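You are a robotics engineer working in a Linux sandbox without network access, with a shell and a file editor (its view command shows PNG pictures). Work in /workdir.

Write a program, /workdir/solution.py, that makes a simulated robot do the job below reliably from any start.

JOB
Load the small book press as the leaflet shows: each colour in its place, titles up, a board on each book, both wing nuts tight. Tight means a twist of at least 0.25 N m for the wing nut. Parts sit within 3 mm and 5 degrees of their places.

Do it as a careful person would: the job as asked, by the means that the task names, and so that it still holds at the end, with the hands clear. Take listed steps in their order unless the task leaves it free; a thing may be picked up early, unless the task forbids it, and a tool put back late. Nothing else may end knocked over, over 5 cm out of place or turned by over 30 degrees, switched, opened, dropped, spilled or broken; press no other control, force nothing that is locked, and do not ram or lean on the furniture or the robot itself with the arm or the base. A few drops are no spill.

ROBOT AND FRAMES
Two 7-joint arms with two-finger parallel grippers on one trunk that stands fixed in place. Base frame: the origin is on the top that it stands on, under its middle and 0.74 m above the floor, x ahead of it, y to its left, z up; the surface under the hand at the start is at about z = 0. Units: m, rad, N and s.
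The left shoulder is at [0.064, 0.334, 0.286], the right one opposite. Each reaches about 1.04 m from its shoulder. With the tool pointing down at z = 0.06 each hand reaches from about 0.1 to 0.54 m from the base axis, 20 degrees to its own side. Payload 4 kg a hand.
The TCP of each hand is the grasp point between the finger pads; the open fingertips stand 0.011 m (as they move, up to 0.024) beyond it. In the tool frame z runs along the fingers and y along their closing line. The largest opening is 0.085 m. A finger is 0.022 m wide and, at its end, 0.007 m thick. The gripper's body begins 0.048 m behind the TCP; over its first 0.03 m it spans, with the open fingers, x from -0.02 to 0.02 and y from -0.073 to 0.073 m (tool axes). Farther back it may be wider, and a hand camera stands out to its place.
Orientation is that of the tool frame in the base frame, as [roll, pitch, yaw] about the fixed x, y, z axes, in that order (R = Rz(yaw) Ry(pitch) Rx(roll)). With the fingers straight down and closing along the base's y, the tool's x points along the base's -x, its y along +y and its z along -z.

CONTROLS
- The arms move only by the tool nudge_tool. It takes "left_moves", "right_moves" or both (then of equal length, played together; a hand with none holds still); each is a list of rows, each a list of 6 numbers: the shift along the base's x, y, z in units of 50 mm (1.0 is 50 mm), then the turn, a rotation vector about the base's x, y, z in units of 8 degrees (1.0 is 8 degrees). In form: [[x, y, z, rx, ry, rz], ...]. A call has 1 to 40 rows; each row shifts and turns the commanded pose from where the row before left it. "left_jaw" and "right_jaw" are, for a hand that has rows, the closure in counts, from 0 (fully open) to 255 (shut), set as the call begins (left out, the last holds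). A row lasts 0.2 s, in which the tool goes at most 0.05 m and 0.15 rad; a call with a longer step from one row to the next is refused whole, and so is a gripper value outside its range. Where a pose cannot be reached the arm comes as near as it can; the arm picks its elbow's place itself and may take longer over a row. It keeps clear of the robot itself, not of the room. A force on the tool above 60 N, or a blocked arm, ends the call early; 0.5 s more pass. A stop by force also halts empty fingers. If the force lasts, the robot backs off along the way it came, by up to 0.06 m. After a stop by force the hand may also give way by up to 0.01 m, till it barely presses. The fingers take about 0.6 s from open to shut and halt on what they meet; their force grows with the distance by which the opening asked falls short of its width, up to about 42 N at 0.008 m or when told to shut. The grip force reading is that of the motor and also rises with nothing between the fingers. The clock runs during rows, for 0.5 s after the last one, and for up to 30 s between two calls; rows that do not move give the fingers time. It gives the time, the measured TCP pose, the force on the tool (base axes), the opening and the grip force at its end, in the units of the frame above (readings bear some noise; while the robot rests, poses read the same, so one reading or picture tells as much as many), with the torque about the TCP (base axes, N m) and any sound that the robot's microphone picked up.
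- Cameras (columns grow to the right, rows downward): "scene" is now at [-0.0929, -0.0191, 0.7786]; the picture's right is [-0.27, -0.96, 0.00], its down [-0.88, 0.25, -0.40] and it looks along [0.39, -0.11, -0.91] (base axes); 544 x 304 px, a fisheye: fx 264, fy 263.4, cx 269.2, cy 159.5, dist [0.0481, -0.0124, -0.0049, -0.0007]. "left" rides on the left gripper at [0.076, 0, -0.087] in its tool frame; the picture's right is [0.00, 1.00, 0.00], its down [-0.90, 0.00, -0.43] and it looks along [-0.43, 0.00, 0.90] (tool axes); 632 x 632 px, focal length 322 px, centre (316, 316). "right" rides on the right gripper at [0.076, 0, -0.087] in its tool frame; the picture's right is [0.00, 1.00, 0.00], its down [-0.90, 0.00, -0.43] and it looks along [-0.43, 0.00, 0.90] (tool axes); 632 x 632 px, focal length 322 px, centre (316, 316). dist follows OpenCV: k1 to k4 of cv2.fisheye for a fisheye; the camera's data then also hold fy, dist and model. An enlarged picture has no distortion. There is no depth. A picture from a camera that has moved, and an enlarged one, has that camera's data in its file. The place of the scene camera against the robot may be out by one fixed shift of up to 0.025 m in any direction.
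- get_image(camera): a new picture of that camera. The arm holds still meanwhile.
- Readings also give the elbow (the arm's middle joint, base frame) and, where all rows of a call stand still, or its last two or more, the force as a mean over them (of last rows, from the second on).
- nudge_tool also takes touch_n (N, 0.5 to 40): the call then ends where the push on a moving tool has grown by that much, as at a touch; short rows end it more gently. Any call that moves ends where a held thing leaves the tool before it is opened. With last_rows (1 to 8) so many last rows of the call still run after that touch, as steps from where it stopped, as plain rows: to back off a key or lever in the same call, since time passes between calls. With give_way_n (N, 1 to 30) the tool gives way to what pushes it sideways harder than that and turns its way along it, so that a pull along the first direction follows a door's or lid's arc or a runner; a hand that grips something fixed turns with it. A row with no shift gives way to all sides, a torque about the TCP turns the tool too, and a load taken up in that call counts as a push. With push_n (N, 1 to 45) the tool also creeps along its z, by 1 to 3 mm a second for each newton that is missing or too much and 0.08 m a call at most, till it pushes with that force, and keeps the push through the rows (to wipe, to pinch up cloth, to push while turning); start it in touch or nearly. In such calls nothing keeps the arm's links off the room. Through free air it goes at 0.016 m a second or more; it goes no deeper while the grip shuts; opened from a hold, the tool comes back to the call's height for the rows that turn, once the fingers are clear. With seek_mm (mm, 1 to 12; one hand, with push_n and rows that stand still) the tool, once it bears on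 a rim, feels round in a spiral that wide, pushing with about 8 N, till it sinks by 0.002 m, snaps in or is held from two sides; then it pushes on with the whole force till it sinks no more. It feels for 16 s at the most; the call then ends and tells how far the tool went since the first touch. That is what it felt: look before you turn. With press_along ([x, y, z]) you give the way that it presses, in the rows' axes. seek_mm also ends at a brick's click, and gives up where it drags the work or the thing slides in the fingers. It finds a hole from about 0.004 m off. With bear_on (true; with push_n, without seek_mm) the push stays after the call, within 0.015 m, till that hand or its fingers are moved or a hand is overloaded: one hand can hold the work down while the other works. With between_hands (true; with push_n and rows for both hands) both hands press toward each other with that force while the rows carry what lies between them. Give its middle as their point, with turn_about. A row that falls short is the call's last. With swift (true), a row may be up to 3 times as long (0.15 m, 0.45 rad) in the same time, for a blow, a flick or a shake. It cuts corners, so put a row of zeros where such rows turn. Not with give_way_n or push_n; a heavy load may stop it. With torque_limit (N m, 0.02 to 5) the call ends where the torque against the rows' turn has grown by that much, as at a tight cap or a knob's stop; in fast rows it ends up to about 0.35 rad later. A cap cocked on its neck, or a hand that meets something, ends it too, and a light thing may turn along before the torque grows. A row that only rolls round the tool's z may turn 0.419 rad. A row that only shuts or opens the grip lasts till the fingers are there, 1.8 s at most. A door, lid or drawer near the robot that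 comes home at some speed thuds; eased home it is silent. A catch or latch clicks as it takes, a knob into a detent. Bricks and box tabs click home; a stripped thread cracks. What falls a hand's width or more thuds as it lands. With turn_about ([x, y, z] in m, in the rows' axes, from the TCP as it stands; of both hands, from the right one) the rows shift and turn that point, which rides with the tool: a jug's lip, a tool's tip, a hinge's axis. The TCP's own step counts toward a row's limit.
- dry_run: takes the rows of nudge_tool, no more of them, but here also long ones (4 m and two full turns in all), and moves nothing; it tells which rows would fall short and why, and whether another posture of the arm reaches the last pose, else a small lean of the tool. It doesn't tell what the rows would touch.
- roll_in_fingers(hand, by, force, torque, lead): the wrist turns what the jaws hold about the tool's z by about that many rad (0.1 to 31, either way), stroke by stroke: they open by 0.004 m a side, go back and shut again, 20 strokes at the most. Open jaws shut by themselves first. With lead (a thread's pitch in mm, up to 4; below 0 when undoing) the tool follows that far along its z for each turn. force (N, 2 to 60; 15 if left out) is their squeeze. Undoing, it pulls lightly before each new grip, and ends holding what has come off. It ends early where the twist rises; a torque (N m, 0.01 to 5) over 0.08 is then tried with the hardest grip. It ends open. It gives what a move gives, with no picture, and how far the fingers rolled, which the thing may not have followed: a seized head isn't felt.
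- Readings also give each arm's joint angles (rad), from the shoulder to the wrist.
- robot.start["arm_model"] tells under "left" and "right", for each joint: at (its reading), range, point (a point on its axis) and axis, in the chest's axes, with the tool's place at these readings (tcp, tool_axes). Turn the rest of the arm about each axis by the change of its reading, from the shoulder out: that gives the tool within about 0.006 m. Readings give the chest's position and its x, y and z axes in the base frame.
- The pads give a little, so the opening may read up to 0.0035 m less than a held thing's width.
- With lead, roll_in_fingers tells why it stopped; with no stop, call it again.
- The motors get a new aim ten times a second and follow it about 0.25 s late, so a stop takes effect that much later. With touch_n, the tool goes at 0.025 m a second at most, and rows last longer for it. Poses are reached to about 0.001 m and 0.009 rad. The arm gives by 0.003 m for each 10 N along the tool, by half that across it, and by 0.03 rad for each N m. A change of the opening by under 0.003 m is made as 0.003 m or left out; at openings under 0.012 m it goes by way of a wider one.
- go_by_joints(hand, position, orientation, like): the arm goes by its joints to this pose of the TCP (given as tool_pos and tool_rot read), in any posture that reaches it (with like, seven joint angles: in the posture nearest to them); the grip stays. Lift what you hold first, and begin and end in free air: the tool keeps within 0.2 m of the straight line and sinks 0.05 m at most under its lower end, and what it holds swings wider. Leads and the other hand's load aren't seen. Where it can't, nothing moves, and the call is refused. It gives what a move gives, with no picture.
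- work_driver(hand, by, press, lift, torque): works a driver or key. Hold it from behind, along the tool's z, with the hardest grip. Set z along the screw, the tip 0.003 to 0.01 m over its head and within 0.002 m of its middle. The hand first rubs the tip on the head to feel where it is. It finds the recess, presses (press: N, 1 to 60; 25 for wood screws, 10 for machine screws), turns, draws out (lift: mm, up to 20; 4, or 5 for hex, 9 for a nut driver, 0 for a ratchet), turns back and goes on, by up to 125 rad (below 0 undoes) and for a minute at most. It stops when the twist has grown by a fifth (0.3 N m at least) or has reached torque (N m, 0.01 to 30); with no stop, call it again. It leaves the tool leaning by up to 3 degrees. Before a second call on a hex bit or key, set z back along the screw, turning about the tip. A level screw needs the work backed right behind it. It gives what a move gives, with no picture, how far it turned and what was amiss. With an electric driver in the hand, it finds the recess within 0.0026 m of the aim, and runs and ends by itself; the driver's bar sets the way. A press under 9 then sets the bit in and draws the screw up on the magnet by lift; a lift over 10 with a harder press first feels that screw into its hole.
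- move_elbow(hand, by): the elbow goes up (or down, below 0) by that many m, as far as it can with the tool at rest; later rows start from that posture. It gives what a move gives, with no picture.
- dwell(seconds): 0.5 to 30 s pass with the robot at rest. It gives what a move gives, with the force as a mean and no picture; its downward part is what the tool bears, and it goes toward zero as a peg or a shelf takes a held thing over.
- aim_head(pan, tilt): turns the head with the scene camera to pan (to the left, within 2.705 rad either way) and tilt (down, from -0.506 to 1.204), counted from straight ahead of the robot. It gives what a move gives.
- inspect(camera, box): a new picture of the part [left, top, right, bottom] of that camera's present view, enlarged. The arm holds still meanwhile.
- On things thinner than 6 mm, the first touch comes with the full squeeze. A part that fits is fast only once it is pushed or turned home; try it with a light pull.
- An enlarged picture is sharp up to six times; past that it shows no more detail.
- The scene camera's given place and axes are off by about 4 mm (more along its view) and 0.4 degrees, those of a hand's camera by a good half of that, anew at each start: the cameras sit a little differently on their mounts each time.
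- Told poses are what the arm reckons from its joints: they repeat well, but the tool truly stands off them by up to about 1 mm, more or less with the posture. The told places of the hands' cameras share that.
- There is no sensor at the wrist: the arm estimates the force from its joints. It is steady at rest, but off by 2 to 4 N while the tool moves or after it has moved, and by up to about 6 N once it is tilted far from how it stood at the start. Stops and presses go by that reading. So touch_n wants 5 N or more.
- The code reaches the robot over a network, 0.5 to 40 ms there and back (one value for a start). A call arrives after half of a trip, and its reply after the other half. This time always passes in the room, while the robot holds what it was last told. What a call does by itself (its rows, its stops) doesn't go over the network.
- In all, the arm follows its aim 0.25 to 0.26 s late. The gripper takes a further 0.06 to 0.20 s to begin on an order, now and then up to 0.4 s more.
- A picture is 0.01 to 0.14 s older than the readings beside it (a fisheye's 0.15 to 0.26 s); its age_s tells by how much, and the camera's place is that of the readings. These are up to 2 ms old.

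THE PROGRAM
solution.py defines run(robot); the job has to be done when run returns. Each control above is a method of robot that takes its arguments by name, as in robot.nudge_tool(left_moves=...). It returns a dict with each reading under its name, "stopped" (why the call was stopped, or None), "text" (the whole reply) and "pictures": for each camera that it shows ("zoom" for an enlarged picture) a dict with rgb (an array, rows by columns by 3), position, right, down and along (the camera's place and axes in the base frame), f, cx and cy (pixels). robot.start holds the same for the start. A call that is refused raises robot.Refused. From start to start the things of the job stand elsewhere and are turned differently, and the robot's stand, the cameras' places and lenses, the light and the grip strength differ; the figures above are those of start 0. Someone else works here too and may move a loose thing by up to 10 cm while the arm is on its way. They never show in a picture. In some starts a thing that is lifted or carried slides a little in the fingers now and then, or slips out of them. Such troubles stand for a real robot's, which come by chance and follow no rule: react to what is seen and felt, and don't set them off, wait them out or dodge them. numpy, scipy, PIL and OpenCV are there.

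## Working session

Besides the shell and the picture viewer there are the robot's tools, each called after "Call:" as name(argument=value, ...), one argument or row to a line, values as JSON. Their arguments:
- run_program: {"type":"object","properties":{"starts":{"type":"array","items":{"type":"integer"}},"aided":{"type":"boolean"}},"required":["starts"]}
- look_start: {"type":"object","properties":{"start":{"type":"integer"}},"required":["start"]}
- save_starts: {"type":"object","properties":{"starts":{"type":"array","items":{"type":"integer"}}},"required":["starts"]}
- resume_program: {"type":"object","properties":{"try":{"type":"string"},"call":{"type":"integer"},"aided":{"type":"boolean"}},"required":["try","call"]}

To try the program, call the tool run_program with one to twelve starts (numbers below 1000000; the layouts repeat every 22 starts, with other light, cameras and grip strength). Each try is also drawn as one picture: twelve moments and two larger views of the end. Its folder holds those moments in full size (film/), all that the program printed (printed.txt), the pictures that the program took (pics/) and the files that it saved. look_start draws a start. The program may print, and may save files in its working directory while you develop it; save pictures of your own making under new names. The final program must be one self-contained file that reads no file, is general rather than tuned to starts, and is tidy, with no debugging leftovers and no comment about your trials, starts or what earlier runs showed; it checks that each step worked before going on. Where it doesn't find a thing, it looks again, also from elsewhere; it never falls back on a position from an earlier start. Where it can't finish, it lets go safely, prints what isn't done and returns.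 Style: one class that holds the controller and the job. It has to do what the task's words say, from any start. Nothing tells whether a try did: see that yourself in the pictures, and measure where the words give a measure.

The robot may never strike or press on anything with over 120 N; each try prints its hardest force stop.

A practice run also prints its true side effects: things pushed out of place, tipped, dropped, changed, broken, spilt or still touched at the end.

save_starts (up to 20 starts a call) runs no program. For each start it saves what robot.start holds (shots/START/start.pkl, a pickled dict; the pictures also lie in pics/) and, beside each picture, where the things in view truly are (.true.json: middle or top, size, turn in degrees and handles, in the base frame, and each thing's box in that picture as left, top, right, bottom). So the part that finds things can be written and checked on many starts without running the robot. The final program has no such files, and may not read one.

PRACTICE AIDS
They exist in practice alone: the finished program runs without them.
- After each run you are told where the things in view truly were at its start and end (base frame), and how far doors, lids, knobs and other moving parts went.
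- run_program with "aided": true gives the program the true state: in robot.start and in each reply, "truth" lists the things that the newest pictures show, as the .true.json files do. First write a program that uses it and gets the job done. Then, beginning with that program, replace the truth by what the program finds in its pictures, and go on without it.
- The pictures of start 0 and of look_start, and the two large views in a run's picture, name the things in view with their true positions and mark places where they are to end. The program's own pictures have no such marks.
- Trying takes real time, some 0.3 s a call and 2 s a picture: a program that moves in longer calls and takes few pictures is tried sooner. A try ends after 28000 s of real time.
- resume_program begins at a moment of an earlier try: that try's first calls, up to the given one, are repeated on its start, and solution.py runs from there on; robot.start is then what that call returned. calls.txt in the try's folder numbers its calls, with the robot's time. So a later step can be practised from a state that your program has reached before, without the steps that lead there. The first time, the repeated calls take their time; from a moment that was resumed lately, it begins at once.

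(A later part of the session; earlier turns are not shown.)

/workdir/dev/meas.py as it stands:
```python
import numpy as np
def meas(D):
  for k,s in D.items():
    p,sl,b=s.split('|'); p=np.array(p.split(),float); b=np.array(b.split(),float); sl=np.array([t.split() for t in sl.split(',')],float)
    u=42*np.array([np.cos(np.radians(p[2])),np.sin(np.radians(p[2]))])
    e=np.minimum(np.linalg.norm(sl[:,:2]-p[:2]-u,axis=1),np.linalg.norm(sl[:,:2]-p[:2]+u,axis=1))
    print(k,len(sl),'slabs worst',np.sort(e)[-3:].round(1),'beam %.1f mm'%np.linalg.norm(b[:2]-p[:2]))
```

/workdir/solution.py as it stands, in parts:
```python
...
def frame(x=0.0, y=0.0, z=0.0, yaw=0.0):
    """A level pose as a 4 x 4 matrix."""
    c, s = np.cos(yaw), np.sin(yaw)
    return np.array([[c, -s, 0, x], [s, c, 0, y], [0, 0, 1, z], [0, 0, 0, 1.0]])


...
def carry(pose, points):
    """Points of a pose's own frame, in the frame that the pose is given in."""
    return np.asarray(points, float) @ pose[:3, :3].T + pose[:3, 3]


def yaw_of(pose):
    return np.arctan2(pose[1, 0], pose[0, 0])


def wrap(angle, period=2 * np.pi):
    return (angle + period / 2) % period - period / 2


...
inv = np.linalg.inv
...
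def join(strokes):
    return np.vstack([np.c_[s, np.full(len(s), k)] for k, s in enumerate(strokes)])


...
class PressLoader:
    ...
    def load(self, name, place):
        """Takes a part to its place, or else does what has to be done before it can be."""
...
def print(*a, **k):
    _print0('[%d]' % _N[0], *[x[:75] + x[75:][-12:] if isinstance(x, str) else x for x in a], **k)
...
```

Call:
run_program(
  starts=[192,193,194,195,196,197,198,199,200,201,202,203],
)

```text
start 192: the program ran to its end; ended at 1133 s after 632 calls; force stops 0; side effects: none; picture: runs/084_start192/film.png
truly, at the start (base frame, m): small book press middle [0.372, -0.116, 0.066], turned -85.0 degrees; miniature book middle [0.37, 0.17, 0.011], turned -88.0 degrees; pressing board middle [0.255, -0.332, 0.009], turned -93.0 degrees; miniature book middle [0.272, 0.252, 0.011], turned -93.0 degrees; pressing board middle [0.253, -0.414, 0.009], turned -90.0 degrees; miniature book middle [0.272, 0.088, 0.011], turned -89.0 degrees; pressing board middle [0.251, -0.496, 0.009], turned -88.0 degrees; miniature book middle [0.37, 0.088, 0.011], turned -88.0 degrees; pressing board middle [0.353, -0.334, 0.009], turned -93.0 degrees; miniature book middle [0.272, 0.17, 0.011], turned -93.0 degrees; pressing board middle [0.351, -0.416, 0.009], turned -90.0 degrees; miniature book middle [0.37, 0.252, 0.011], turned -89.0 degrees; pressing board middle [0.349, -0.498, 0.009], turned -88.0 degrees; press beam middle [0.434, -0.418, 0.013], turned -91.0 degrees; steel collar middle [0.45, 0.195, 0.009], turned -90.0 degrees; steel collar middle [0.45, 0.145, 0.009], turned -90.0 degrees
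truly, at the end (base frame, m): small book press middle [0.372, -0.115, 0.066], turned -85.0 degrees; miniature book middle [0.368, -0.073, 0.029], turned -85.0 degrees; pressing board middle [0.369, -0.075, 0.086], turned -85.0 degrees; miniature book middle [0.376, -0.157, 0.029], turned -85.0 degrees; pressing board middle [0.376, -0.157, 0.086], turned -85.0 degrees; miniature book middle [0.369, -0.073, 0.052], turned -84.0 degrees; pressing board middle [0.369, -0.074, 0.063], turned -84.0 degrees; miniature book middle [0.376, -0.157, 0.052], turned -85.0 degrees; pressing board middle [0.369, -0.073, 0.04], turned -85.0 degrees; miniature book middle [0.368, -0.073, 0.075], turned -85.0 degrees; pressing board middle [0.377, -0.157, 0.04], turned -85.0 degrees; miniature book middle [0.376, -0.157, 0.075], turned -85.0 degrees; pressing board middle [0.377, -0.158, 0.063], turned -85.0 degrees; press beam middle [0.373, -0.116, 0.1], turned 95.0 degrees; steel collar middle [0.381, -0.217, 0.113], turned -115.0 degrees; wing nut middle [0.363, -0.014, 0.13], turned 139.0 degrees
[42] survey 5s 17 least merit 0.68
[632] The press is loaded and both wing nuts are tight.
sw0.03 | g3.2@98 | g2.7@99 | g0.7@96 | g-0.6@10 | T0.58 | g-0.2@142 | T0.87 | boa 1.4,1.0/0.0/1.00 | boa 0.3,0.4/0.5/1.00 least confirms []
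calls 632 cpu 37

start 193: the program ran to its end; ended at 1170 s after 640 calls; force stops 0; side effects: none; picture: runs/084_start193/film.png
truly, at the start (base frame, m): small book press middle [0.353, -0.144, 0.066], turned -173.0 degrees; miniature book middle [0.35, 0.162, 0.011], turned -87.0 degrees; pressing board middle [0.258, -0.329, 0.009], turned -92.0 degrees; miniature book middle [0.251, 0.243, 0.011], turned -92.0 degrees; pressing board middle [0.258, -0.411, 0.009], turned -89.0 degrees; miniature book middle [0.253, 0.079, 0.011], turned -88.0 degrees; pressing board middle [0.259, -0.493, 0.009], turned -87.0 degrees; miniature book middle [0.351, 0.081, 0.011], turned -87.0 degrees; pressing board middle [0.356, -0.328, 0.009], turned -92.0 degrees; miniature book middle [0.252, 0.161, 0.011], turned -92.0 degrees; pressing board middle [0.356, -0.41, 0.009], turned -89.0 degrees; miniature book middle [0.349, 0.244, 0.011], turned -88.0 degrees; pressing board middle [0.357, -0.492, 0.009], turned -87.0 degrees; press beam middle [0.439, -0.41, 0.013], turned -90.0 degrees; steel collar middle [0.43, 0.189, 0.009], turned -89.0 degrees; steel collar middle [0.431, 0.139, 0.009], turned -89.0 degrees
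truly, at the end (base frame, m): small book press middle [0.353, -0.144, 0.066], turned -173.0 degrees; miniature book middle [0.396, -0.139, 0.029], turned -173.0 degrees; pressing board middle [0.312, -0.15, 0.063], turned 7.0 degrees; pressing board middle [0.396, -0.138, 0.086], turned 7.0 degrees; miniature book middle [0.396, -0.139, 0.052], turned -173.0 degrees; pressing board middle [0.312, -0.15, 0.086], turned 8.0 degrees; miniature book middle [0.312, -0.149, 0.052], turned -173.0 degrees; pressing board middle [0.395, -0.138, 0.04], turned 7.0 degrees; miniature book middle [0.397, -0.139, 0.075], turned -173.0 degrees; pressing board middle [0.396, -0.138, 0.063], turned 7.0 degrees; miniature book middle [0.312, -0.149, 0.075], turned -173.0 degrees; pressing board middle [0.311, -0.149, 0.04], turned 7.0 degrees; press beam middle [0.354, -0.144, 0.1], turned 7.0 degrees; steel collar middle [0.253, -0.157, 0.113], turned -143.0 degrees; wing nut middle [0.252, -0.157, 0.13], turned -84.0 degrees; wing nut middle [0.454, -0.132, 0.13], turned 125.0 degrees
[43] survey 4s 17 least merit 0.82
[640] The press is loaded and both wing nuts are tight.
boa -1.2,-0.7/0.3/1.00 | boa -1.5,-0.3/0.4/1.00 | pur -1.7,0.3/0.0/0.96 | boa -1.4,-0.3/0.1/1.00 | sw0.25 | g2.9@98 | g2.8@98 | g1.1@7 | g-0.5@178 | T0.57 | g0.0@132 | T0.85 | boa -0.8,-0.7/0.1/1.00 | boa -0.3,0.3/0.6/1.00 least confirms []
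calls 640 cpu 39

start 194: the program ran to its end; ended at 1393 s after 750 calls; force stops 0; side effects: none; picture: runs/084_start194/film.png
truly, at the start (base frame, m): small book press middle [0.326, -0.156, 0.066], turned -164.0 degrees; miniature book middle [0.36, 0.155, 0.011], turned -89.0 degrees; pressing board middle [0.256, -0.329, 0.009], turned -89.0 degrees; miniature book middle [0.263, 0.238, 0.011], turned -94.0 degrees; pressing board middle [0.261, -0.411, 0.009], turned -86.0 degrees; miniature book middle [0.261, 0.074, 0.011], turned -90.0 degrees; pressing board middle [0.266, -0.493, 0.009], turned -84.0 degrees; miniature book middle [0.359, 0.073, 0.011], turned -89.0 degrees; pressing board middle [0.354, -0.323, 0.009], turned -89.0 degrees; miniature book middle [0.262, 0.156, 0.011], turned -94.0 degrees; pressing board middle [0.359, -0.405, 0.009], turned -86.0 degrees; miniature book middle [0.361, 0.237, 0.011], turned -90.0 degrees; pressing board middle [0.364, -0.487, 0.009], turned -84.0 degrees; press beam middle [0.441, -0.4, 0.013], turned -87.0 degrees; steel collar middle [0.44, 0.18, 0.009], turned -91.0 degrees; steel collar middle [0.44, 0.13, 0.009], turned -91.0 degrees
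truly, at the end (base frame, m): small book press middle [0.326, -0.156, 0.066], turned -165.0 degrees; miniature book middle [0.367, -0.145, 0.029], turned -164.0 degrees; pressing board middle [0.285, -0.169, 0.086], turned 16.0 degrees; pressing board middle [0.285, -0.169, 0.063], turned 16.0 degrees; miniature book middle [0.367, -0.146, 0.052], turned -165.0 degrees; pressing board middle [0.366, -0.145, 0.063], turned 16.0 degrees; miniature book middle [0.287, -0.168, 0.052], turned -165.0 degrees; pressing board middle [0.367, -0.146, 0.086], turned 16.0 degrees; miniature book middle [0.367, -0.145, 0.075], turned -164.0 degrees; pressing board middle [0.286, -0.169, 0.04], turned 16.0 degrees; miniature book middle [0.287, -0.168, 0.075], turned -165.0 degrees; pressing board middle [0.367, -0.146, 0.04], turned 16.0 degrees; press beam middle [0.326, -0.157, 0.1], turned 15.0 degrees; steel collar middle [0.425, -0.13, 0.113], turned -106.0 degrees; steel collar middle [0.228, -0.184, 0.113], turned -135.0 degrees; wing nut middle [0.425, -0.129, 0.129], turned 76.0 degrees
[44] survey 4s 17 least merit 0.80
[222] Setback: the left hand did not get to its aim (stopped in row 5 (left hand)asured one).
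[234] hunt purple [0.28  0.154] 11s [([0.278, 0.152, 0.005], 0, 0.96)]
[502] Setback: the left hand did not get to its aim (stopped in row 4 (left hand)asured one).
[514] hunt nut [0.439 0.068] 11s [([0.425, 0.067, 0.015], 90, 0.87)]
[535] rearrange nut True
[547] hunt nut [0.421 0.078] 10s [([0.447, 0.071, 0.005], 1, 0.93)]
[750] The press is loaded and both wing nuts are tight.
sw2.16 | sw1.31 | sw0.01 | g3.3@104 | g2.8@101 | g0.6@83 | g-0.6@170 | T0.51 | g-0.4@149 | T0.48 | boa -0.2,0.8/0.3/1.00 | boa 0.4,1.4/0.6/1.00 least confirms [(0.59, 'boa', 310)]
calls 750 cpu 71

start 195: the program ran to its end; ended at 1174 s after 646 calls; force stops 0; side effects: none; picture: runs/084_start195/film.png
truly, at the start (base frame, m): small book press middle [0.351, -0.144, 0.066], turned 177.0 degrees; miniature book middle [0.354, 0.151, 0.011], turned -86.0 degrees; pressing board middle [0.264, -0.324, 0.009], turned -98.0 degrees; miniature book middle [0.253, 0.229, 0.011], turned -91.0 degrees; pressing board middle [0.255, -0.406, 0.009], turned -95.0 degrees; miniature book middle [0.259, 0.065, 0.011], turned -87.0 degrees; pressing board middle [0.246, -0.487, 0.009], turned -93.0 degrees; miniature book middle [0.357, 0.069, 0.011], turned -86.0 degrees; pressing board middle [0.361, -0.335, 0.009], turned -98.0 degrees; miniature book middle [0.256, 0.147, 0.011], turned -91.0 degrees; pressing board middle [0.352, -0.416, 0.009], turned -95.0 degrees; miniature book middle [0.35, 0.233, 0.011], turned -87.0 degrees; pressing board middle [0.343, -0.498, 0.009], turned -93.0 degrees; press beam middle [0.435, -0.426, 0.013], turned -96.0 degrees; steel collar middle [0.433, 0.179, 0.009], turned -88.0 degrees; steel collar middle [0.435, 0.129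, 0.009], turned -88.0 degrees
truly, at the end (base frame, m): small book press middle [0.351, -0.144, 0.066], turned 177.0 degrees; miniature book middle [0.393, -0.146, 0.029], turned 177.0 degrees; pressing board middle [0.394, -0.146, 0.086], turned -3.0 degrees; pressing board middle [0.31, -0.141, 0.063], turned -3.0 degrees; miniature book middle [0.394, -0.146, 0.052], turned 177.0 degrees; pressing board middle [0.31, -0.141, 0.086], turned -3.0 degrees; miniature book middle [0.311, -0.142, 0.052], turned 177.0 degrees; pressing board middle [0.31, -0.142, 0.04], turned -3.0 degrees; miniature book middle [0.395, -0.146, 0.075], turned 177.0 degrees; pressing board middle [0.394, -0.145, 0.04], turned -3.0 degrees; miniature book middle [0.31, -0.141, 0.075], turned 177.0 degrees; pressing board middle [0.395, -0.146, 0.063], turned -3.0 degrees; press beam middle [0.352, -0.144, 0.1], turned -3.0 degrees; steel collar middle [0.454, -0.15, 0.113], turned -120.0 degrees; steel collar middle [0.25, -0.137, 0.113], turned -120.0 degrees; wing nut middle [0.453, -0.149, 0.13], turned 106.0 degrees
[44] survey 4s 17 least merit 0.82
[646] The press is loaded and both wing nuts are tight.
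sw0.19 | g3.1@90 | g2.8@88 | g0.9@119 | g-0.3@153 | T0.43 | g-0.1@111 | T0.92 | g-0.2@51 | T0.87 | boa -0.3,-0.4/0.1/1.00 | boa -0.3,-0.2/0.6/0.98 least confirms []
calls 646 cpu 47

start 196: the program ran to its end; ended at 1129 s after 632 calls; force stops 0; side effects: none; picture: runs/084_start196/film.png
truly, at the start (base frame, m): small book press middle [0.299, -0.121, 0.066], turned -155.0 degrees; miniature book middle [0.37, 0.17, 0.011], turned -88.0 degrees; pressing board middle [0.266, -0.304, 0.009], turned -95.0 degrees; miniature book middle [0.272, 0.252, 0.011], turned -93.0 degrees; pressing board middle [0.261, -0.385, 0.009], turned -92.0 degrees; miniature book middle [0.272, 0.088, 0.011], turned -89.0 degrees; pressing board middle [0.257, -0.467, 0.009], turned -90.0 degrees; miniature book middle [0.37, 0.088, 0.011], turned -88.0 degrees; pressing board middle [0.363, -0.308, 0.009], turned -95.0 degrees; miniature book middle [0.272, 0.17, 0.011], turned -93.0 degrees; pressing board middle [0.359, -0.39, 0.009], turned -92.0 degrees; miniature book middle [0.37, 0.252, 0.011], turned -89.0 degrees; pressing board middle [0.355, -0.472, 0.009], turned -90.0 degrees; press beam middle [0.442, -0.395, 0.013], turned -93.0 degrees; steel collar middle [0.45, 0.195, 0.009], turned -90.0 degrees; steel collar middle [0.45, 0.145, 0.009], turned -90.0 degrees
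truly, at the end (base frame, m): small book press middle [0.299, -0.121, 0.066], turned -155.0 degrees; miniature book middle [0.337, -0.104, 0.029], turned -155.0 degrees; pressing board middle [0.337, -0.104, 0.086], turned 25.0 degrees; pressing board middle [0.337, -0.104, 0.063], turned 25.0 degrees; miniature book middle [0.337, -0.104, 0.052], turned -155.0 degrees; pressing board middle [0.261, -0.14, 0.086], turned 25.0 degrees; miniature book middle [0.261, -0.138, 0.052], turned -155.0 degrees; pressing board middle [0.261, -0.139, 0.063], turned 25.0 degrees; miniature book middle [0.337, -0.104, 0.075], turned -155.0 degrees; pressing board middle [0.261, -0.139, 0.04], turned 25.0 degrees; miniature book middle [0.261, -0.139, 0.075], turned -155.0 degrees; pressing board middle [0.338, -0.104, 0.04], turned 25.0 degrees; press beam middle [0.298, -0.122, 0.1], turned 25.0 degrees; steel collar middle [0.206, -0.164, 0.113], turned -125.0 degrees; steel collar middle [0.391, -0.079, 0.113], turned -125.0 degrees; wing nut middle [0.392, -0.079, 0.13], turned 144.0 degrees
[42] survey 4s 17 least merit 0.73
[632] The press is loaded and both wing nuts are tight.
blu -1.3,-0.4/0.4/1.00 | gre 1.6,0.1/0.0/1.00 | sw0.33 | g3.3@119 | g2.6@115 | g0.7@98 | g0.1@71 | T0.53 | g-0.3@148 | T0.82 | boa 1.5,0.8/0.1/1.00 | boa 0.3,1.2/0.3/1.00 least confirms [(0.65, 'boa', 256)]
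calls 632 cpu 33

start 197: the program ran to its end; ended at 1314 s after 717 calls; force stops 0; side effects: none; picture: runs/084_start197/film.png
truly, at the start (base frame, m): small book press middle [0.313, -0.1, 0.066], turned -162.0 degrees; miniature book middle [0.357, 0.157, 0.011], turned -85.0 degrees; pressing board middle [0.272, -0.328, 0.009], turned -92.0 degrees; miniature book middle [0.254, 0.233, 0.011], turned -90.0 degrees; pressing board middle [0.272, -0.41, 0.009], turned -89.0 degrees; miniature book middle [0.264, 0.069, 0.011], turned -86.0 degrees; pressing board middle [0.272, -0.492, 0.009], turned -87.0 degrees; miniature book middle [0.362, 0.075, 0.011], turned -85.0 degrees; pressing board middle [0.37, -0.328, 0.009], turned -92.0 degrees; miniature book middle [0.259, 0.151, 0.011], turned -90.0 degrees; pressing board middle [0.37, -0.41, 0.009], turned -89.0 degrees; miniature book middle [0.352, 0.239, 0.011], turned -86.0 degrees; pressing board middle [0.37, -0.492, 0.009], turned -87.0 degrees; press beam middle [0.453, -0.41, 0.013], turned -90.0 degrees; steel collar middle [0.435, 0.187, 0.009], turned -87.0 degrees; steel collar middle [0.438, 0.137, 0.009], turned -87.0 degrees
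truly, at the end (base frame, m): small book press middle [0.313, -0.1, 0.066], turned -162.0 degrees; miniature book middle [0.354, -0.088, 0.029], turned -162.0 degrees; pressing board middle [0.273, -0.114, 0.063], turned 19.0 degrees; pressing board middle [0.273, -0.113, 0.086], turned 19.0 degrees; miniature book middle [0.354, -0.088, 0.052], turned -162.0 degrees; pressing board middle [0.353, -0.088, 0.063], turned 18.0 degrees; miniature book middle [0.274, -0.114, 0.052], turned -162.0 degrees; pressing board middle [0.353, -0.087, 0.086], turned 18.0 degrees; miniature book middle [0.354, -0.087, 0.074], turned -162.0 degrees; pressing board middle [0.353, -0.088, 0.04], turned 18.0 degrees; miniature book middle [0.273, -0.113, 0.075], turned -162.0 degrees; pressing board middle [0.273, -0.114, 0.04], turned 18.0 degrees; press beam middle [0.313, -0.1, 0.099], turned 18.0 degrees; steel collar middle [0.217, -0.132, 0.113], turned -129.0 degrees; steel collar middle [0.411, -0.068, 0.112], turned -99.0 degrees; wing nut middle [0.216, -0.131, 0.13], turned -59.0 degrees
[42] survey 5s 17 least merit 0.91
[467] Setback: the nut is not where it was seen.
[479] hunt nut [0.432 0.246] 10s [([0.357, 0.252, 0.005], 2, 0.86)]
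[717] The press is loaded and both wing nuts are tight.
sw1.77 | sw1.64 | sw0.26 | g3.3@107 | g2.4@110 | g0.6@81 | g0.3@98 | T0.53 | g-0.5@149 | T0.40 | g-0.4@131 | T0.69 | g-0.7@175 | T0.53 | boa -0.3,0.3/0.2/1.00 | boa 0.0,-0.1/0.5/1.00 least confirms []
calls 717 cpu 59

start 198: the program ran to its end; ended at 1213 s after 658 calls; force stops 0; side effects: none; picture: runs/084_start198/film.png
truly, at the start (base frame, m): small book press middle [0.363, -0.128, 0.066], turned -91.0 degrees; miniature book middle [0.37, 0.17, 0.011], turned -88.0 degrees; pressing board middle [0.272, -0.328, 0.009], turned -92.0 degrees; miniature book middle [0.272, 0.252, 0.011], turned -93.0 degrees; pressing board middle [0.272, -0.41, 0.009], turned -89.0 degrees; miniature book middle [0.272, 0.088, 0.011], turned -89.0 degrees; pressing board middle [0.272, -0.492, 0.009], turned -87.0 degrees; miniature book middle [0.37, 0.088, 0.011], turned -88.0 degrees; pressing board middle [0.37, -0.328, 0.009], turned -92.0 degrees; miniature book middle [0.272, 0.17, 0.011], turned -93.0 degrees; pressing board middle [0.37, -0.41, 0.009], turned -89.0 degrees; miniature book middle [0.37, 0.252, 0.011], turned -89.0 degrees; pressing board middle [0.37, -0.492, 0.009], turned -87.0 degrees; press beam middle [0.453, -0.41, 0.013], turned -90.0 degrees; steel collar middle [0.45, 0.195, 0.009], turned -90.0 degrees; steel collar middle [0.45, 0.145, 0.009], turned -90.0 degrees
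truly, at the end (base frame, m): small book press middle [0.363, -0.128, 0.066], turned -91.0 degrees; miniature book middle [0.365, -0.086, 0.029], turned -91.0 degrees; pressing board middle [0.362, -0.17, 0.04], turned -92.0 degrees; miniature book middle [0.363, -0.17, 0.029], turned -91.0 degrees; pressing board middle [0.365, -0.086, 0.086], turned -91.0 degrees; miniature book middle [0.365, -0.086, 0.052], turned -91.0 degrees; pressing board middle [0.363, -0.17, 0.086], turned -91.0 degrees; miniature book middle [0.363, -0.171, 0.052], turned -91.0 degrees; pressing board middle [0.365, -0.086, 0.04], turned -91.0 degrees; miniature book middle [0.365, -0.085, 0.075], turned -91.0 degrees; pressing board middle [0.364, -0.086, 0.063], turned -91.0 degrees; miniature book middle [0.363, -0.169, 0.075], turned -91.0 degrees; pressing board middle [0.363, -0.171, 0.063], turned -91.0 degrees; press beam middle [0.364, -0.128, 0.1], turned 89.0 degrees; steel collar middle [0.361, -0.23, 0.113], turned -121.0 degrees; wing nut middle [0.365, -0.026, 0.13], turned 129.0 degrees
[42] survey 4s 17 least merit 0.78
[220] Setback: the left hand did not get to its aim (stopped in row 7 (left hand)asured one).
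[232] hunt purple [0.289 0.168] 15s [([0.346, 0.163, 0.005], 2, 0.79)]
[658] The press is loaded and both wing nuts are tight.
sw0.05 | g3.3@89 | g2.7@89 | g0.7@72 | g0.1@168 | T0.56 | g-0.1@136 | T0.77 | boa -0.3,1.1/0.1/1.00 | boa -0.1,0.7/0.1/1.00 least confirms [(0.64, 'boa', 110), (0.72, 'pur', 250)]
calls 658 cpu 56

start 199: the program ran to its end; ended at 1310 s after 716 calls; force stops 0; side effects: none; picture: runs/084_start199/film.png
truly, at the start (base frame, m): small book press middle [0.328, -0.129, 0.066], turned -129.0 degrees; miniature book middle [0.37, 0.17, 0.011], turned -88.0 degrees; pressing board middle [0.272, -0.328, 0.009], turned -92.0 degrees; miniature book middle [0.272, 0.252, 0.011], turned -93.0 degrees; pressing board middle [0.272, -0.41, 0.009], turned -89.0 degrees; miniature book middle [0.272, 0.088, 0.011], turned -89.0 degrees; pressing board middle [0.272, -0.492, 0.009], turned -87.0 degrees; miniature book middle [0.37, 0.088, 0.011], turned -88.0 degrees; pressing board middle [0.37, -0.328, 0.009], turned -92.0 degrees; miniature book middle [0.272, 0.17, 0.011], turned -93.0 degrees; pressing board middle [0.37, -0.41, 0.009], turned -89.0 degrees; miniature book middle [0.37, 0.252, 0.011], turned -89.0 degrees; pressing board middle [0.37, -0.492, 0.009], turned -87.0 degrees; press beam middle [0.453, -0.41, 0.013], turned -90.0 degrees; steel collar middle [0.45, 0.195, 0.009], turned -90.0 degrees; steel collar middle [0.45, 0.145, 0.009], turned -90.0 degrees
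truly, at the end (base frame, m): small book press middle [0.328, -0.128, 0.066], turned -129.0 degrees; miniature book middle [0.353, -0.096, 0.029], turned -129.0 degrees; pressing board middle [0.354, -0.095, 0.063], turned -129.0 degrees; miniature book middle [0.3, -0.161, 0.029], turned -130.0 degrees; pressing board middle [0.354, -0.096, 0.086], turned -129.0 degrees; miniature book middle [0.354, -0.097, 0.052], turned -130.0 degrees; pressing board middle [0.302, -0.161, 0.086], turned -129.0 degrees; miniature book middle [0.301, -0.161, 0.052], turned -130.0 degrees; pressing board middle [0.302, -0.161, 0.063], turned -129.0 degrees; miniature book middle [0.354, -0.096, 0.075], turned -130.0 degrees; pressing board middle [0.354, -0.096, 0.04], turned -129.0 degrees; miniature book middle [0.301, -0.161, 0.075], turned -129.0 degrees; pressing board middle [0.301, -0.161, 0.04], turned -129.0 degrees; press beam middle [0.327, -0.127, 0.1], turned 50.0 degrees; steel collar middle [0.263, -0.208, 0.113], turned -129.0 degrees; steel collar middle [0.392, -0.05, 0.113], turned -99.0 degrees
[42] survey 5s 17 least merit 0.78
[264] Setback: the right hand did not get to its aim (stopped in row 14 (right haasured one).
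[276] hunt board [ 0.336 -0.239] 9s [([0.34, -0.277, 0.011], 19, 0.93)]
[336] Setback: the beam is not where it was seen.
[348] hunt beam [ 0.454 -0.419] 3s [([0.386, -0.411, 0.004], 0, 0.97)]
[716] The press is loaded and both wing nuts are tight.
red 1.3,-0.7/0.1/1.00 | boa -0.9,1.0/0.5/1.00 | boa -2.0,1.1/0.4/1.00 | sw0.04 | g3.3@140 | g2.7@141 | g0.7@122 | g0.0@45 | T0.50 | g0.1@19 | T1.02 | boa 1.1,0.4/0.0/1.00 | boa -0.1,1.4/0.5/1.00 least confirms []
calls 716 cpu 59

start 200: the program ran to its end; ended at 1203 s after 650 calls; force stops 0; side effects: none; picture: runs/084_start200/film.png
truly, at the start (base frame, m): small book press middle [0.334, -0.116, 0.066], turned 149.0 degrees; miniature book middle [0.365, 0.163, 0.011], turned -88.0 degrees; pressing board middle [0.271, -0.335, 0.009], turned -92.0 degrees; miniature book middle [0.267, 0.246, 0.011], turned -93.0 degrees; pressing board middle [0.27, -0.417, 0.009], turned -89.0 degrees; miniature book middle [0.266, 0.082, 0.011], turned -89.0 degrees; pressing board middle [0.27, -0.499, 0.009], turned -87.0 degrees; miniature book middle [0.364, 0.081, 0.011], turned -88.0 degrees; pressing board middle [0.369, -0.336, 0.009], turned -92.0 degrees; miniature book middle [0.267, 0.164, 0.011], turned -93.0 degrees; pressing board middle [0.368, -0.418, 0.009], turned -89.0 degrees; miniature book middle [0.365, 0.245, 0.011], turned -89.0 degrees; pressing board middle [0.368, -0.5, 0.009], turned -87.0 degrees; press beam middle [0.451, -0.418, 0.013], turned -90.0 degrees; steel collar middle [0.445, 0.188, 0.009], turned -90.0 degrees; steel collar middle [0.444, 0.138, 0.009], turned -90.0 degrees
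truly, at the end (base frame, m): small book press middle [0.334, -0.117, 0.066], turned 149.0 degrees; miniature book middle [0.37, -0.139, 0.029], turned 148.0 degrees; pressing board middle [0.299, -0.095, 0.063], turned -31.0 degrees; pressing board middle [0.372, -0.139, 0.04], turned -31.0 degrees; miniature book middle [0.37, -0.139, 0.052], turned 149.0 degrees; pressing board middle [0.298, -0.095, 0.086], turned -32.0 degrees; miniature book middle [0.299, -0.095, 0.052], turned 149.0 degrees; pressing board middle [0.298, -0.096, 0.04], turned -32.0 degrees; miniature book middle [0.371, -0.138, 0.075], turned 148.0 degrees; pressing board middle [0.371, -0.138, 0.063], turned -31.0 degrees; miniature book middle [0.299, -0.095, 0.075], turned 148.0 degrees; pressing board middle [0.372, -0.138, 0.086], turned -32.0 degrees; press beam middle [0.335, -0.117, 0.1], turned -32.0 degrees; steel collar middle [0.421, -0.171, 0.113], turned -122.0 degrees; steel collar middle [0.247, -0.064, 0.113], turned -122.0 degrees; wing nut middle [0.421, -0.17, 0.129], turned 128.0 degrees
[44] survey 5s 17 least merit 0.78
[650] The press is loaded and both wing nuts are tight.
boa -1.1,-0.9/0.2/1.00 | boa -1.4,-0.9/0.3/1.00 | boa -1.1,-0.7/0.2/0.82 | sw0.01 | g3.3@149 | g2.8@153 | g0.6@130 | g0.1@35 | T0.55 | g-0.2@22 | T0.63 | boa -0.9,-1.0/0.2/1.00 | boa 0.3,-0.1/0.3/1.00 least confirms []
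calls 650 cpu 52

start 201: the program ran to its end; ended at 1555 s after 795 calls; force stops 0; side effects: none; picture: runs/084_start201/film.png
truly, at the start (base frame, m): small book press middle [0.352, 0.204, 0.066], turned -38.0 degrees; miniature book middle [0.37, 0.47, 0.011], turned -88.0 degrees; pressing board middle [0.259, -0.026, 0.009], turned -91.0 degrees; miniature book middle [0.272, 0.552, 0.011], turned -93.0 degrees; pressing board middle [0.26, -0.108, 0.009], turned -88.0 degrees; miniature book middle [0.272, 0.388, 0.011], turned -89.0 degrees; pressing board middle [0.262, -0.19, 0.009], turned -86.0 degrees; miniature book middle [0.37, 0.388, 0.011], turned -88.0 degrees; pressing board middle [0.357, -0.024, 0.009], turned -91.0 degrees; miniature book middle [0.272, 0.47, 0.011], turned -93.0 degrees; pressing board middle [0.358, -0.106, 0.009], turned -88.0 degrees; miniature book middle [0.37, 0.552, 0.011], turned -89.0 degrees; pressing board middle [0.36, -0.188, 0.009], turned -86.0 degrees; press beam middle [0.441, -0.104, 0.013], turned -89.0 degrees; steel collar middle [0.45, 0.495, 0.009], turned -90.0 degrees; steel collar middle [0.45, 0.445, 0.009], turned -90.0 degrees
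truly, at the end (base frame, m): small book press middle [0.352, 0.204, 0.066], turned -38.0 degrees; miniature book middle [0.318, 0.229, 0.029], turned -38.0 degrees; pressing board middle [0.386, 0.178, 0.086], turned -38.0 degrees; miniature book middle [0.385, 0.178, 0.029], turned -37.0 degrees; pressing board middle [0.318, 0.229, 0.04], turned -38.0 degrees; miniature book middle [0.318, 0.229, 0.052], turned -38.0 degrees; pressing board middle [0.318, 0.23, 0.063], turned -37.0 degrees; miniature book middle [0.386, 0.178, 0.052], turned -38.0 degrees; pressing board middle [0.319, 0.231, 0.086], turned -38.0 degrees; miniature book middle [0.318, 0.23, 0.075], turned -38.0 degrees; pressing board middle [0.385, 0.178, 0.04], turned -37.0 degrees; miniature book middle [0.386, 0.179, 0.075], turned -38.0 degrees; pressing board middle [0.385, 0.178, 0.063], turned -38.0 degrees; press beam middle [0.352, 0.205, 0.099], turned -38.0 degrees; steel collar middle [0.433, 0.142, 0.113], turned -158.0 degrees; steel collar middle [0.272, 0.266, 0.113], turned -128.0 degrees
[42] survey 4s 17 least merit 0.73
[52] Setback: the left hand did not get to its aim (stopped in row 4 (left hand)asured one).
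[64] hunt red [0.351 0.468] 15s [([0.362, 0.469, 0.005], 0, 1.0)]
[249] Setback: the left hand did not get to its aim (stopped in row 6 (left hand)asured one).
[261] hunt purple [0.289 0.468] 10s [([0.309, 0.483, 0.04], 90, 0.82)]
[286] rearrange purple True
[298] hunt purple [0.347 0.431] 15s [([0.346, 0.466, 0.005], 0, 1.0)]
[488] Setback: the left hand did not get to its aim (stopped in row 6 (left hand)asured one).
[500] hunt nut [0.448 0.383] 10s [([0.481, 0.396, 0.015], 90, 0.91)]
[580] rearrange nut True
[592] hunt nut [0.427 0.383] 11s [([0.453, 0.367, 0.004], 1, 0.93)]
[795] The press is loaded and both wing nuts are tight.
sw0.27 | col 1.7,-0.2/0.0/0.80 | g3.2@142 | g2.8@142 | g0.7@135 | g0.1@35 | T0.54 | g-0.6@16 | T1.05 | boa -0.2,0.5/0.2/1.00 | boa 0.7,1.0/0.2/1.00 least confirms []
calls 795 cpu 101

start 202: the program ran to its end; ended at 1166 s after 633 calls; force stops 0; side effects: none; picture: runs/084_start202/film.png
truly, at the start (base frame, m): small book press middle [0.306, -0.188, 0.066], turned -23.0 degrees; miniature book middle [0.36, 0.108, 0.011], turned -91.0 degrees; pressing board middle [0.254, -0.37, 0.009], turned -100.0 degrees; miniature book middle [0.267, 0.195, 0.011], turned -96.0 degrees; pressing board middle [0.243, -0.451, 0.009], turned -97.0 degrees; miniature book middle [0.258, 0.031, 0.011], turned -92.0 degrees; pressing board middle [0.231, -0.532, 0.009], turned -95.0 degrees; miniature book middle [0.356, 0.026, 0.011], turned -91.0 degrees; pressing board middle [0.351, -0.383, 0.009], turned -100.0 degrees; miniature book middle [0.262, 0.113, 0.011], turned -96.0 degrees; pressing board middle [0.34, -0.465, 0.009], turned -97.0 degrees; miniature book middle [0.364, 0.19, 0.011], turned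 -92.0 degrees; pressing board middle [0.328, -0.546, 0.009], turned -95.0 degrees; press beam middle [0.422, -0.476, 0.013], turned -98.0 degrees; steel collar middle [0.441, 0.129, 0.009], turned -93.0 degrees; steel collar middle [0.439, 0.079, 0.009], turned -93.0 degrees
truly, at the end (base frame, m): small book press middle [0.305, -0.188, 0.066], turned -23.0 degrees; miniature book middle [0.267, -0.172, 0.029], turned -23.0 degrees; pressing board middle [0.344, -0.204, 0.04], turned -23.0 degrees; miniature book middle [0.343, -0.204, 0.029], turned -23.0 degrees; pressing board middle [0.345, -0.204, 0.063], turned -23.0 degrees; miniature book middle [0.267, -0.171, 0.052], turned -23.0 degrees; pressing board middle [0.267, -0.171, 0.063], turned -22.0 degrees; miniature book middle [0.343, -0.204, 0.052], turned -23.0 degrees; pressing board middle [0.267, -0.171, 0.04], turned -23.0 degrees; miniature book middle [0.266, -0.172, 0.075], turned -22.0 degrees; pressing board middle [0.343, -0.203, 0.086], turned -23.0 degrees; miniature book middle [0.344, -0.204, 0.075], turned -23.0 degrees; pressing board middle [0.267, -0.172, 0.086], turned -22.0 degrees; press beam middle [0.305, -0.187, 0.099], turned -23.0 degrees; steel collar middle [0.399, -0.227, 0.113], turned -116.0 degrees; steel collar middle [0.211, -0.149, 0.113], turned -147.0 degrees
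[43] survey 5s 17 least merit 0.77
[633] The press is loaded and both wing nuts are tight.
sw0.19 | g3.0@69 | g2.6@154 | g0.9@114 | g0.1@108 | T0.63 | g-0.4@95 | T0.60 | boa 0.1,-0.6/0.6/1.00 | boa -0.9,0.2/0.2/1.00 least confirms []
calls 633 cpu 43

start 203: the program ran to its end; ended at 1219 s after 660 calls; force stops 0; side effects: none; picture: runs/084_start203/film.png
truly, at the start (base frame, m): small book press middle [0.357, -0.136, 0.066], turned 176.0 degrees; miniature book middle [0.37, 0.12, 0.011], turned -88.0 degrees; pressing board middle [0.269, -0.375, 0.009], turned -92.0 degrees; miniature book middle [0.272, 0.202, 0.011], turned -93.0 degrees; pressing board middle [0.268, -0.457, 0.009], turned -89.0 degrees; miniature book middle [0.272, 0.038, 0.011], turned -89.0 degrees; pressing board middle [0.268, -0.539, 0.009], turned -87.0 degrees; miniature book middle [0.37, 0.038, 0.011], turned -88.0 degrees; pressing board middle [0.367, -0.375, 0.009], turned -92.0 degrees; miniature book middle [0.272, 0.12, 0.011], turned -93.0 degrees; pressing board middle [0.366, -0.457, 0.009], turned -89.0 degrees; miniature book middle [0.37, 0.202, 0.011], turned -89.0 degrees; pressing board middle [0.366, -0.539, 0.009], turned -87.0 degrees; press beam middle [0.449, -0.458, 0.013], turned -90.0 degrees; steel collar middle [0.45, 0.145, 0.009], turned -90.0 degrees; steel collar middle [0.45, 0.095, 0.009], turned -90.0 degrees
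truly, at the end (base frame, m): small book press middle [0.357, -0.136, 0.066], turned 176.0 degrees; miniature book middle [0.399, -0.139, 0.029], turned 176.0 degrees; pressing board middle [0.399, -0.139, 0.063], turned -4.0 degrees; pressing board middle [0.399, -0.138, 0.04], turned -4.0 degrees; miniature book middle [0.399, -0.138, 0.052], turned 176.0 degrees; pressing board middle [0.399, -0.14, 0.086], turned -5.0 degrees; miniature book middle [0.315, -0.133, 0.052], turned 176.0 degrees; pressing board middle [0.315, -0.132, 0.04], turned -3.0 degrees; miniature book middle [0.399, -0.139, 0.075], turned 175.0 degrees; pressing board middle [0.315, -0.133, 0.063], turned -3.0 degrees; miniature book middle [0.315, -0.132, 0.075], turned 176.0 degrees; pressing board middle [0.315, -0.132, 0.086], turned -4.0 degrees; press beam middle [0.357, -0.135, 0.1], turned -5.0 degrees; steel collar middle [0.458, -0.144, 0.113], turned -125.0 degrees; steel collar middle [0.255, -0.129, 0.113], turned -125.0 degrees; wing nut middle [0.255, -0.128, 0.129], turned -151.0 degrees
[42] survey 5s 17 least merit 0.85
[262] Setback: the board is not where it was seen.
[274] hunt board [ 0.384 -0.539] 8s [([0.378, -0.513, 0.004], 0, 1.0)]
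[660] The press is loaded and both wing nuts are tight.
sw0.27 | g3.0@83 | g2.8@90 | g0.9@133 | g-0.2@155 | T0.56 | g0.1@131 | T0.68 | boa -0.2,0.2/0.7/1.00 | boa 0.2,-0.0/0.5/1.00 least confirms []
calls 660 cpu 52
```

```bash
cd /workdir && python3 - <<'E'
import sys; sys.path.insert(0,'dev')
from meas import meas
meas({
192:"372 -115 -85|368 -73,369 -75,376 -157,376 -157,369 -73,369 -74,376 -157,369 -73,368 -73,377 -157,376 -157,377 -158|373 -116",
193:"353 -144 -173|396 -139,312 -150,396 -138,396 -139,312 -150,312 -149,395 -138,397 -139,396 -138,312 -149,311 -149|354 -144",
194:"326 -156 -164.5|367 -145,285 -169,285 -169,367 -146,366 -145,287 -168,367 -146,367 -145,286 -169,287 -168,367 -146|326 -157",
195:"351 -144 177|393 -146,394 -146,310 -141,394 -146,310 -141,311 -142,310 -142,395 -146,394 -145,310 -141,395 -146|352 -144",
196:"299 -121 -155|337 -104,337 -104,337 -104,337 -104,261 -140,261 -138,261 -139,337 -104,261 -139,261 -139,338 -104|298 -122",
197:"313 -100 -162|354 -88,273 -114,273 -113,354 -88,353 -88,274 -114,353 -87,354 -87,353 -88,273 -113,273 -114|313 -100",
198:"363 -128 -91|365 -86,362 -170,363 -170,365 -86,365 -86,363 -170,363 -171,365 -86,365 -85,364 -86,363 -169,363 -171|364 -128",
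199:"328 -128 -129|353 -96,354 -95,300 -161,354 -96,354 -97,302 -161,301 -161,302 -161,354 -96,354 -96,301 -161,301 -161|327 -127",
200:"334 -117 149|370 -139,299 -95,372 -139,370 -139,298 -95,299 -95,298 -96,371 -138,371 -138,299 -95,372 -138|335 -117",
201:"352 204 -38|318 229,386 178,385 178,318 229,318 229,318 230,386 178,319 231,318 230,385 178,386 179,385 178|352 205",
202:"305 -188 -23|267 -172,344 -204,343 -204,345 -204,267 -171,267 -171,343 -204,267 -171,266 -172,343 -203,344 -204,267 -172|305 -187",
203:"357 -136 176|399 -139,399 -139,399 -138,399 -138,399 -140,315 -133,315 -132,399 -139,315 -133,315 -132,315 -132|357 -135",
})
E
cat dev/beamstat.py; cat src/d_find.py | sed -n '/def press_by_post/,/^def /p'
```

```text
192 12 slabs worst [1.3 1.8 2. ] beam 1.4 mm
193 11 slabs worst [1.6 1.6 2.3] beam 1.0 mm
194 11 slabs worst [1.8 1.9 1.9] beam 1.0 mm
195 11 slabs worst [2.  2.1 2.1] beam 1.0 mm
196 11 slabs worst [0.8 1.2 1.3] beam 1.4 mm
197 11 slabs worst [1.4 1.4 1.4] beam 0.0 mm
198 12 slabs worst [1.3 1.3 1.6] beam 1.0 mm
199 12 slabs worst [1.6 1.6 1.7] beam 1.4 mm
200 11 slabs worst [1.2 2.  2.1] beam 1.0 mm
201 12 slabs worst [1.2 1.2 1.2] beam 1.0 mm
202 12 slabs worst [0.9 1.4 1.6] beam 1.0 mm
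203 11 slabs worst [1.1 1.1 1.1] beam 1.0 mm
import pickle,numpy as np,sys,glob
np.set_printoptions(precision=1,suppress=True,linewidth=200)
rows=[]
for f in sorted(glob.glob('runs/0[5-9]*/log.pkl')):
    try: D=pickle.load(open(f,'rb'))
    except Exception: continue
    L=D['log']
    for i,(n,name,a,r) in enumerate(L):
        if name=='nudge_tool' and a.get('touch_n')==10 and not isinstance(r,str):
            h='right' if 'right_moves' in a else 'left'; m=np.array(a[h+'_moves'])*50
            if 0.030<r[h+'_grip_width']<0.036 and -36<m[:,2].sum()<-28 and L[i-1][2].get('touch_n')==7 and i+1<len(L):
                p=L[i-1][3]; q=L[i+1][3]
                if isinstance(q,str): continue
                rows.append((f[5:17],n,bool(r['stopped']),(r[h+'_tool_pos'][2]-p[h+'_tool_pos'][2])*1e3,(q[h+'_tool_pos'][2]-p[h+'_tool_pos'][2])*1e3,np.array(p[h+'_contact_force']),np.array(r[h+'_contact_force']),np.degrees(r[h+'_tool_rot'][2])))
print(len(rows))
for r in rows:
    if r[2] or r[4]>-31: print(*[np.round(x,1) if not isinstance(x,(str,bool)) else x for x in r])
print(np.percentile([np.hypot(*r[6][:2]) for r in rows],[50,75,90,100]),np.percentile([r[6][2] for r in rows],[50,75,90,100]))
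def press_by_post(view, press, side):
    """Shifts the press onto the tip of one post. The tip's edges lie close together, so the fit has many starts."""
    def model(eye):
        return join(post_strokes(eye, side * POST_X, POST_TOP - 14 * MM))

    starts = [press @ frame(*shift) for shift in product(np.linspace(-3, 3, 5) * MM, repeat=2)]
    return max((fit([view], start, model, [0.003, 0.003, 0.0004, 1e-6, 1e-6, 1e-6], 2.5 * MM) for start in starts),
               key=lambda each: each.strength)


def nut_on_post(view, seat):
```

```bash
cd /workdir && cat > dev/yawstat.py <<'E'
import pickle,glob,sys,numpy as np
from scipy.spatial.transform import Rotation as R
import types
sys.path.insert(0,'.')
import solution as S
sys.modules['__main__'].__dict__.update({k:v for k,v in vars(S).items() if not k.startswith('__')})
for f in sorted(glob.glob('runs/08[234]*/log.pkl')):
    D=pickle.load(open(f,'rb')); L={n:(name,a,r) for n,name,a,r in D['log']}
    fits=D['fits']
    out=[]
    pressy=[np.degrees(S.yaw_of(x['pose'])) for x in fits if 'press_model' in x['model'] and x['support']>0.5]
    if not pressy: continue
    for n in sorted(set(x['n'] for x in fits)):
        fs=[x for x in fits if x['n']==n]
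        name,a,r=L[n]
        if name!='get_image': continue
        h=a['camera']
        if not 0.03<r[h+'_grip_width']<0.036: continue
        T=S.frame(*r[h+'_tool_pos']); T[:3,:3]=R.from_euler('xyz',r[h+'_tool_rot']).as_matrix()
        pf=[x for x in fs if 'press_model' in x['model']]; bf=[x for x in fs if 'press_model' not in x['model']]
        if not bf: continue
        b=max(bf,key=lambda x:x['support']); held=S.inv(T)@b['pose']
        s='%d %s held yaw %.2f y %.2f x %.1f'%(n,h[0],np.degrees(S.wrap(S.yaw_of(held),np.pi)),held[1,3]*1e3,held[0,3]*1e3)
        if pf:
            p=pf[-1]; s+=' press %.2f (start %.2f, med %.2f, last %.2f) side %d'%(np.degrees(S.yaw_of(p['pose'])),np.degrees(S.yaw_of(p['start'])),np.median(pressy),pressy[-1],np.sign(S.carry(S.inv(p['pose']),p['camera'][:3,3])[0]))
        else: s+=' beam yaw %.2f tool yaw %.2f'%(np.degrees(S.yaw_of(b['pose'])),np.degrees(S.yaw_of(T)))
        out.append(s)
    print(f[5:17]); print('  '+'\n  '.join(out))
E
python3 dev/yawstat.py 2>&1 | tail -70
```

```text
Traceback (most recent call last):
  File "/workdir/dev/yawstat.py", line 18, in <module>
    if not 0.03<r[h+'_grip_width']<0.036: continue
                ~^^^^^^^^^^^^^^^^^
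KeyError: 'left_grip_width'
```

```bash
cd /workdir && python3 - <<'E'
s=open('dev/yawstat.py').read()
s=s.replace("h=a['camera']\n","h=a['camera']; m=n\n        while h+'_grip_width' not in L[m][2]: m-=1\n        r=L[m][2]\n")
open('dev/yawstat.py','w').write(s)
E
python3 dev/yawstat.py 2>&1 | tail -70
```

```text
[0] 082_start188
[0]   319 r held yaw -0.04 y -0.47 x -7.7 press -143.70 (start -144.26, med -14.07) side -1
[0] 083_start188
[0]   319 r held yaw 0.25 y -0.45 x -8.4 press -143.71 (start -144.26, med -143ol yaw 35.70
[0] 084_start192
[0]   306 r held yaw -0.16 y 0.19 x -8.4 press -84.75 (start -84.85, med -84.93ol yaw 95.28
[0] 084_start193
[0]   315 r held yaw 0.06 y -0.74 x -7.5 press -173.00 (start -172.92, med -172ool yaw 6.99
[0] 084_start194
[0]   338 r held yaw 0.20 y -0.23 x -8.2 press -163.78 (start -164.35, med -164ol yaw 15.47
[0] 084_start195
[0]   306 r held yaw 0.14 y -0.59 x -8.2 press 176.79 (start 176.85, med 177.05ol yaw -2.69
[0] 084_start196
[0]   304 r held yaw 0.17 y 0.11 x -9.8 press -154.85 (start -155.20, med -155.ol yaw 25.21
[0] 084_start197
[0]   312 r held yaw -0.29 y -0.65 x -9.1 press -160.96 (start -161.63, med -16ol yaw 17.99
[0] 084_start198
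[0]   340 r held yaw 0.07 y -0.10 x -6.1 press -91.23 (start -91.27, med -91.11ol yaw 88.52
[0] 084_start199
[0]   379 r held yaw 0.03 y 0.94 x -7.5 press -129.21 (start -129.11, med -129.ol yaw 50.71
[0] 084_start200
[0]   319 r held yaw -0.26 y -0.47 x -7.2 press 148.97 (start 148.87, med 148.8l yaw -31.40
[0] 084_start201
[0]   404 r held yaw 0.13 y 0.15 x -8.0 press -37.45 (start -37.47, med -37.72,l yaw 142.61
[0] 084_start202
[0]   304 r held yaw 0.03 y 0.79 x -8.8 press -23.47 (start -23.05, med -22.96,l yaw -23.32
[0] 084_start203
[0]   337 r held yaw 0.14 y 0.38 x -8.3 press 175.83 (start 176.09, med 175.75,ol yaw -4.07
```

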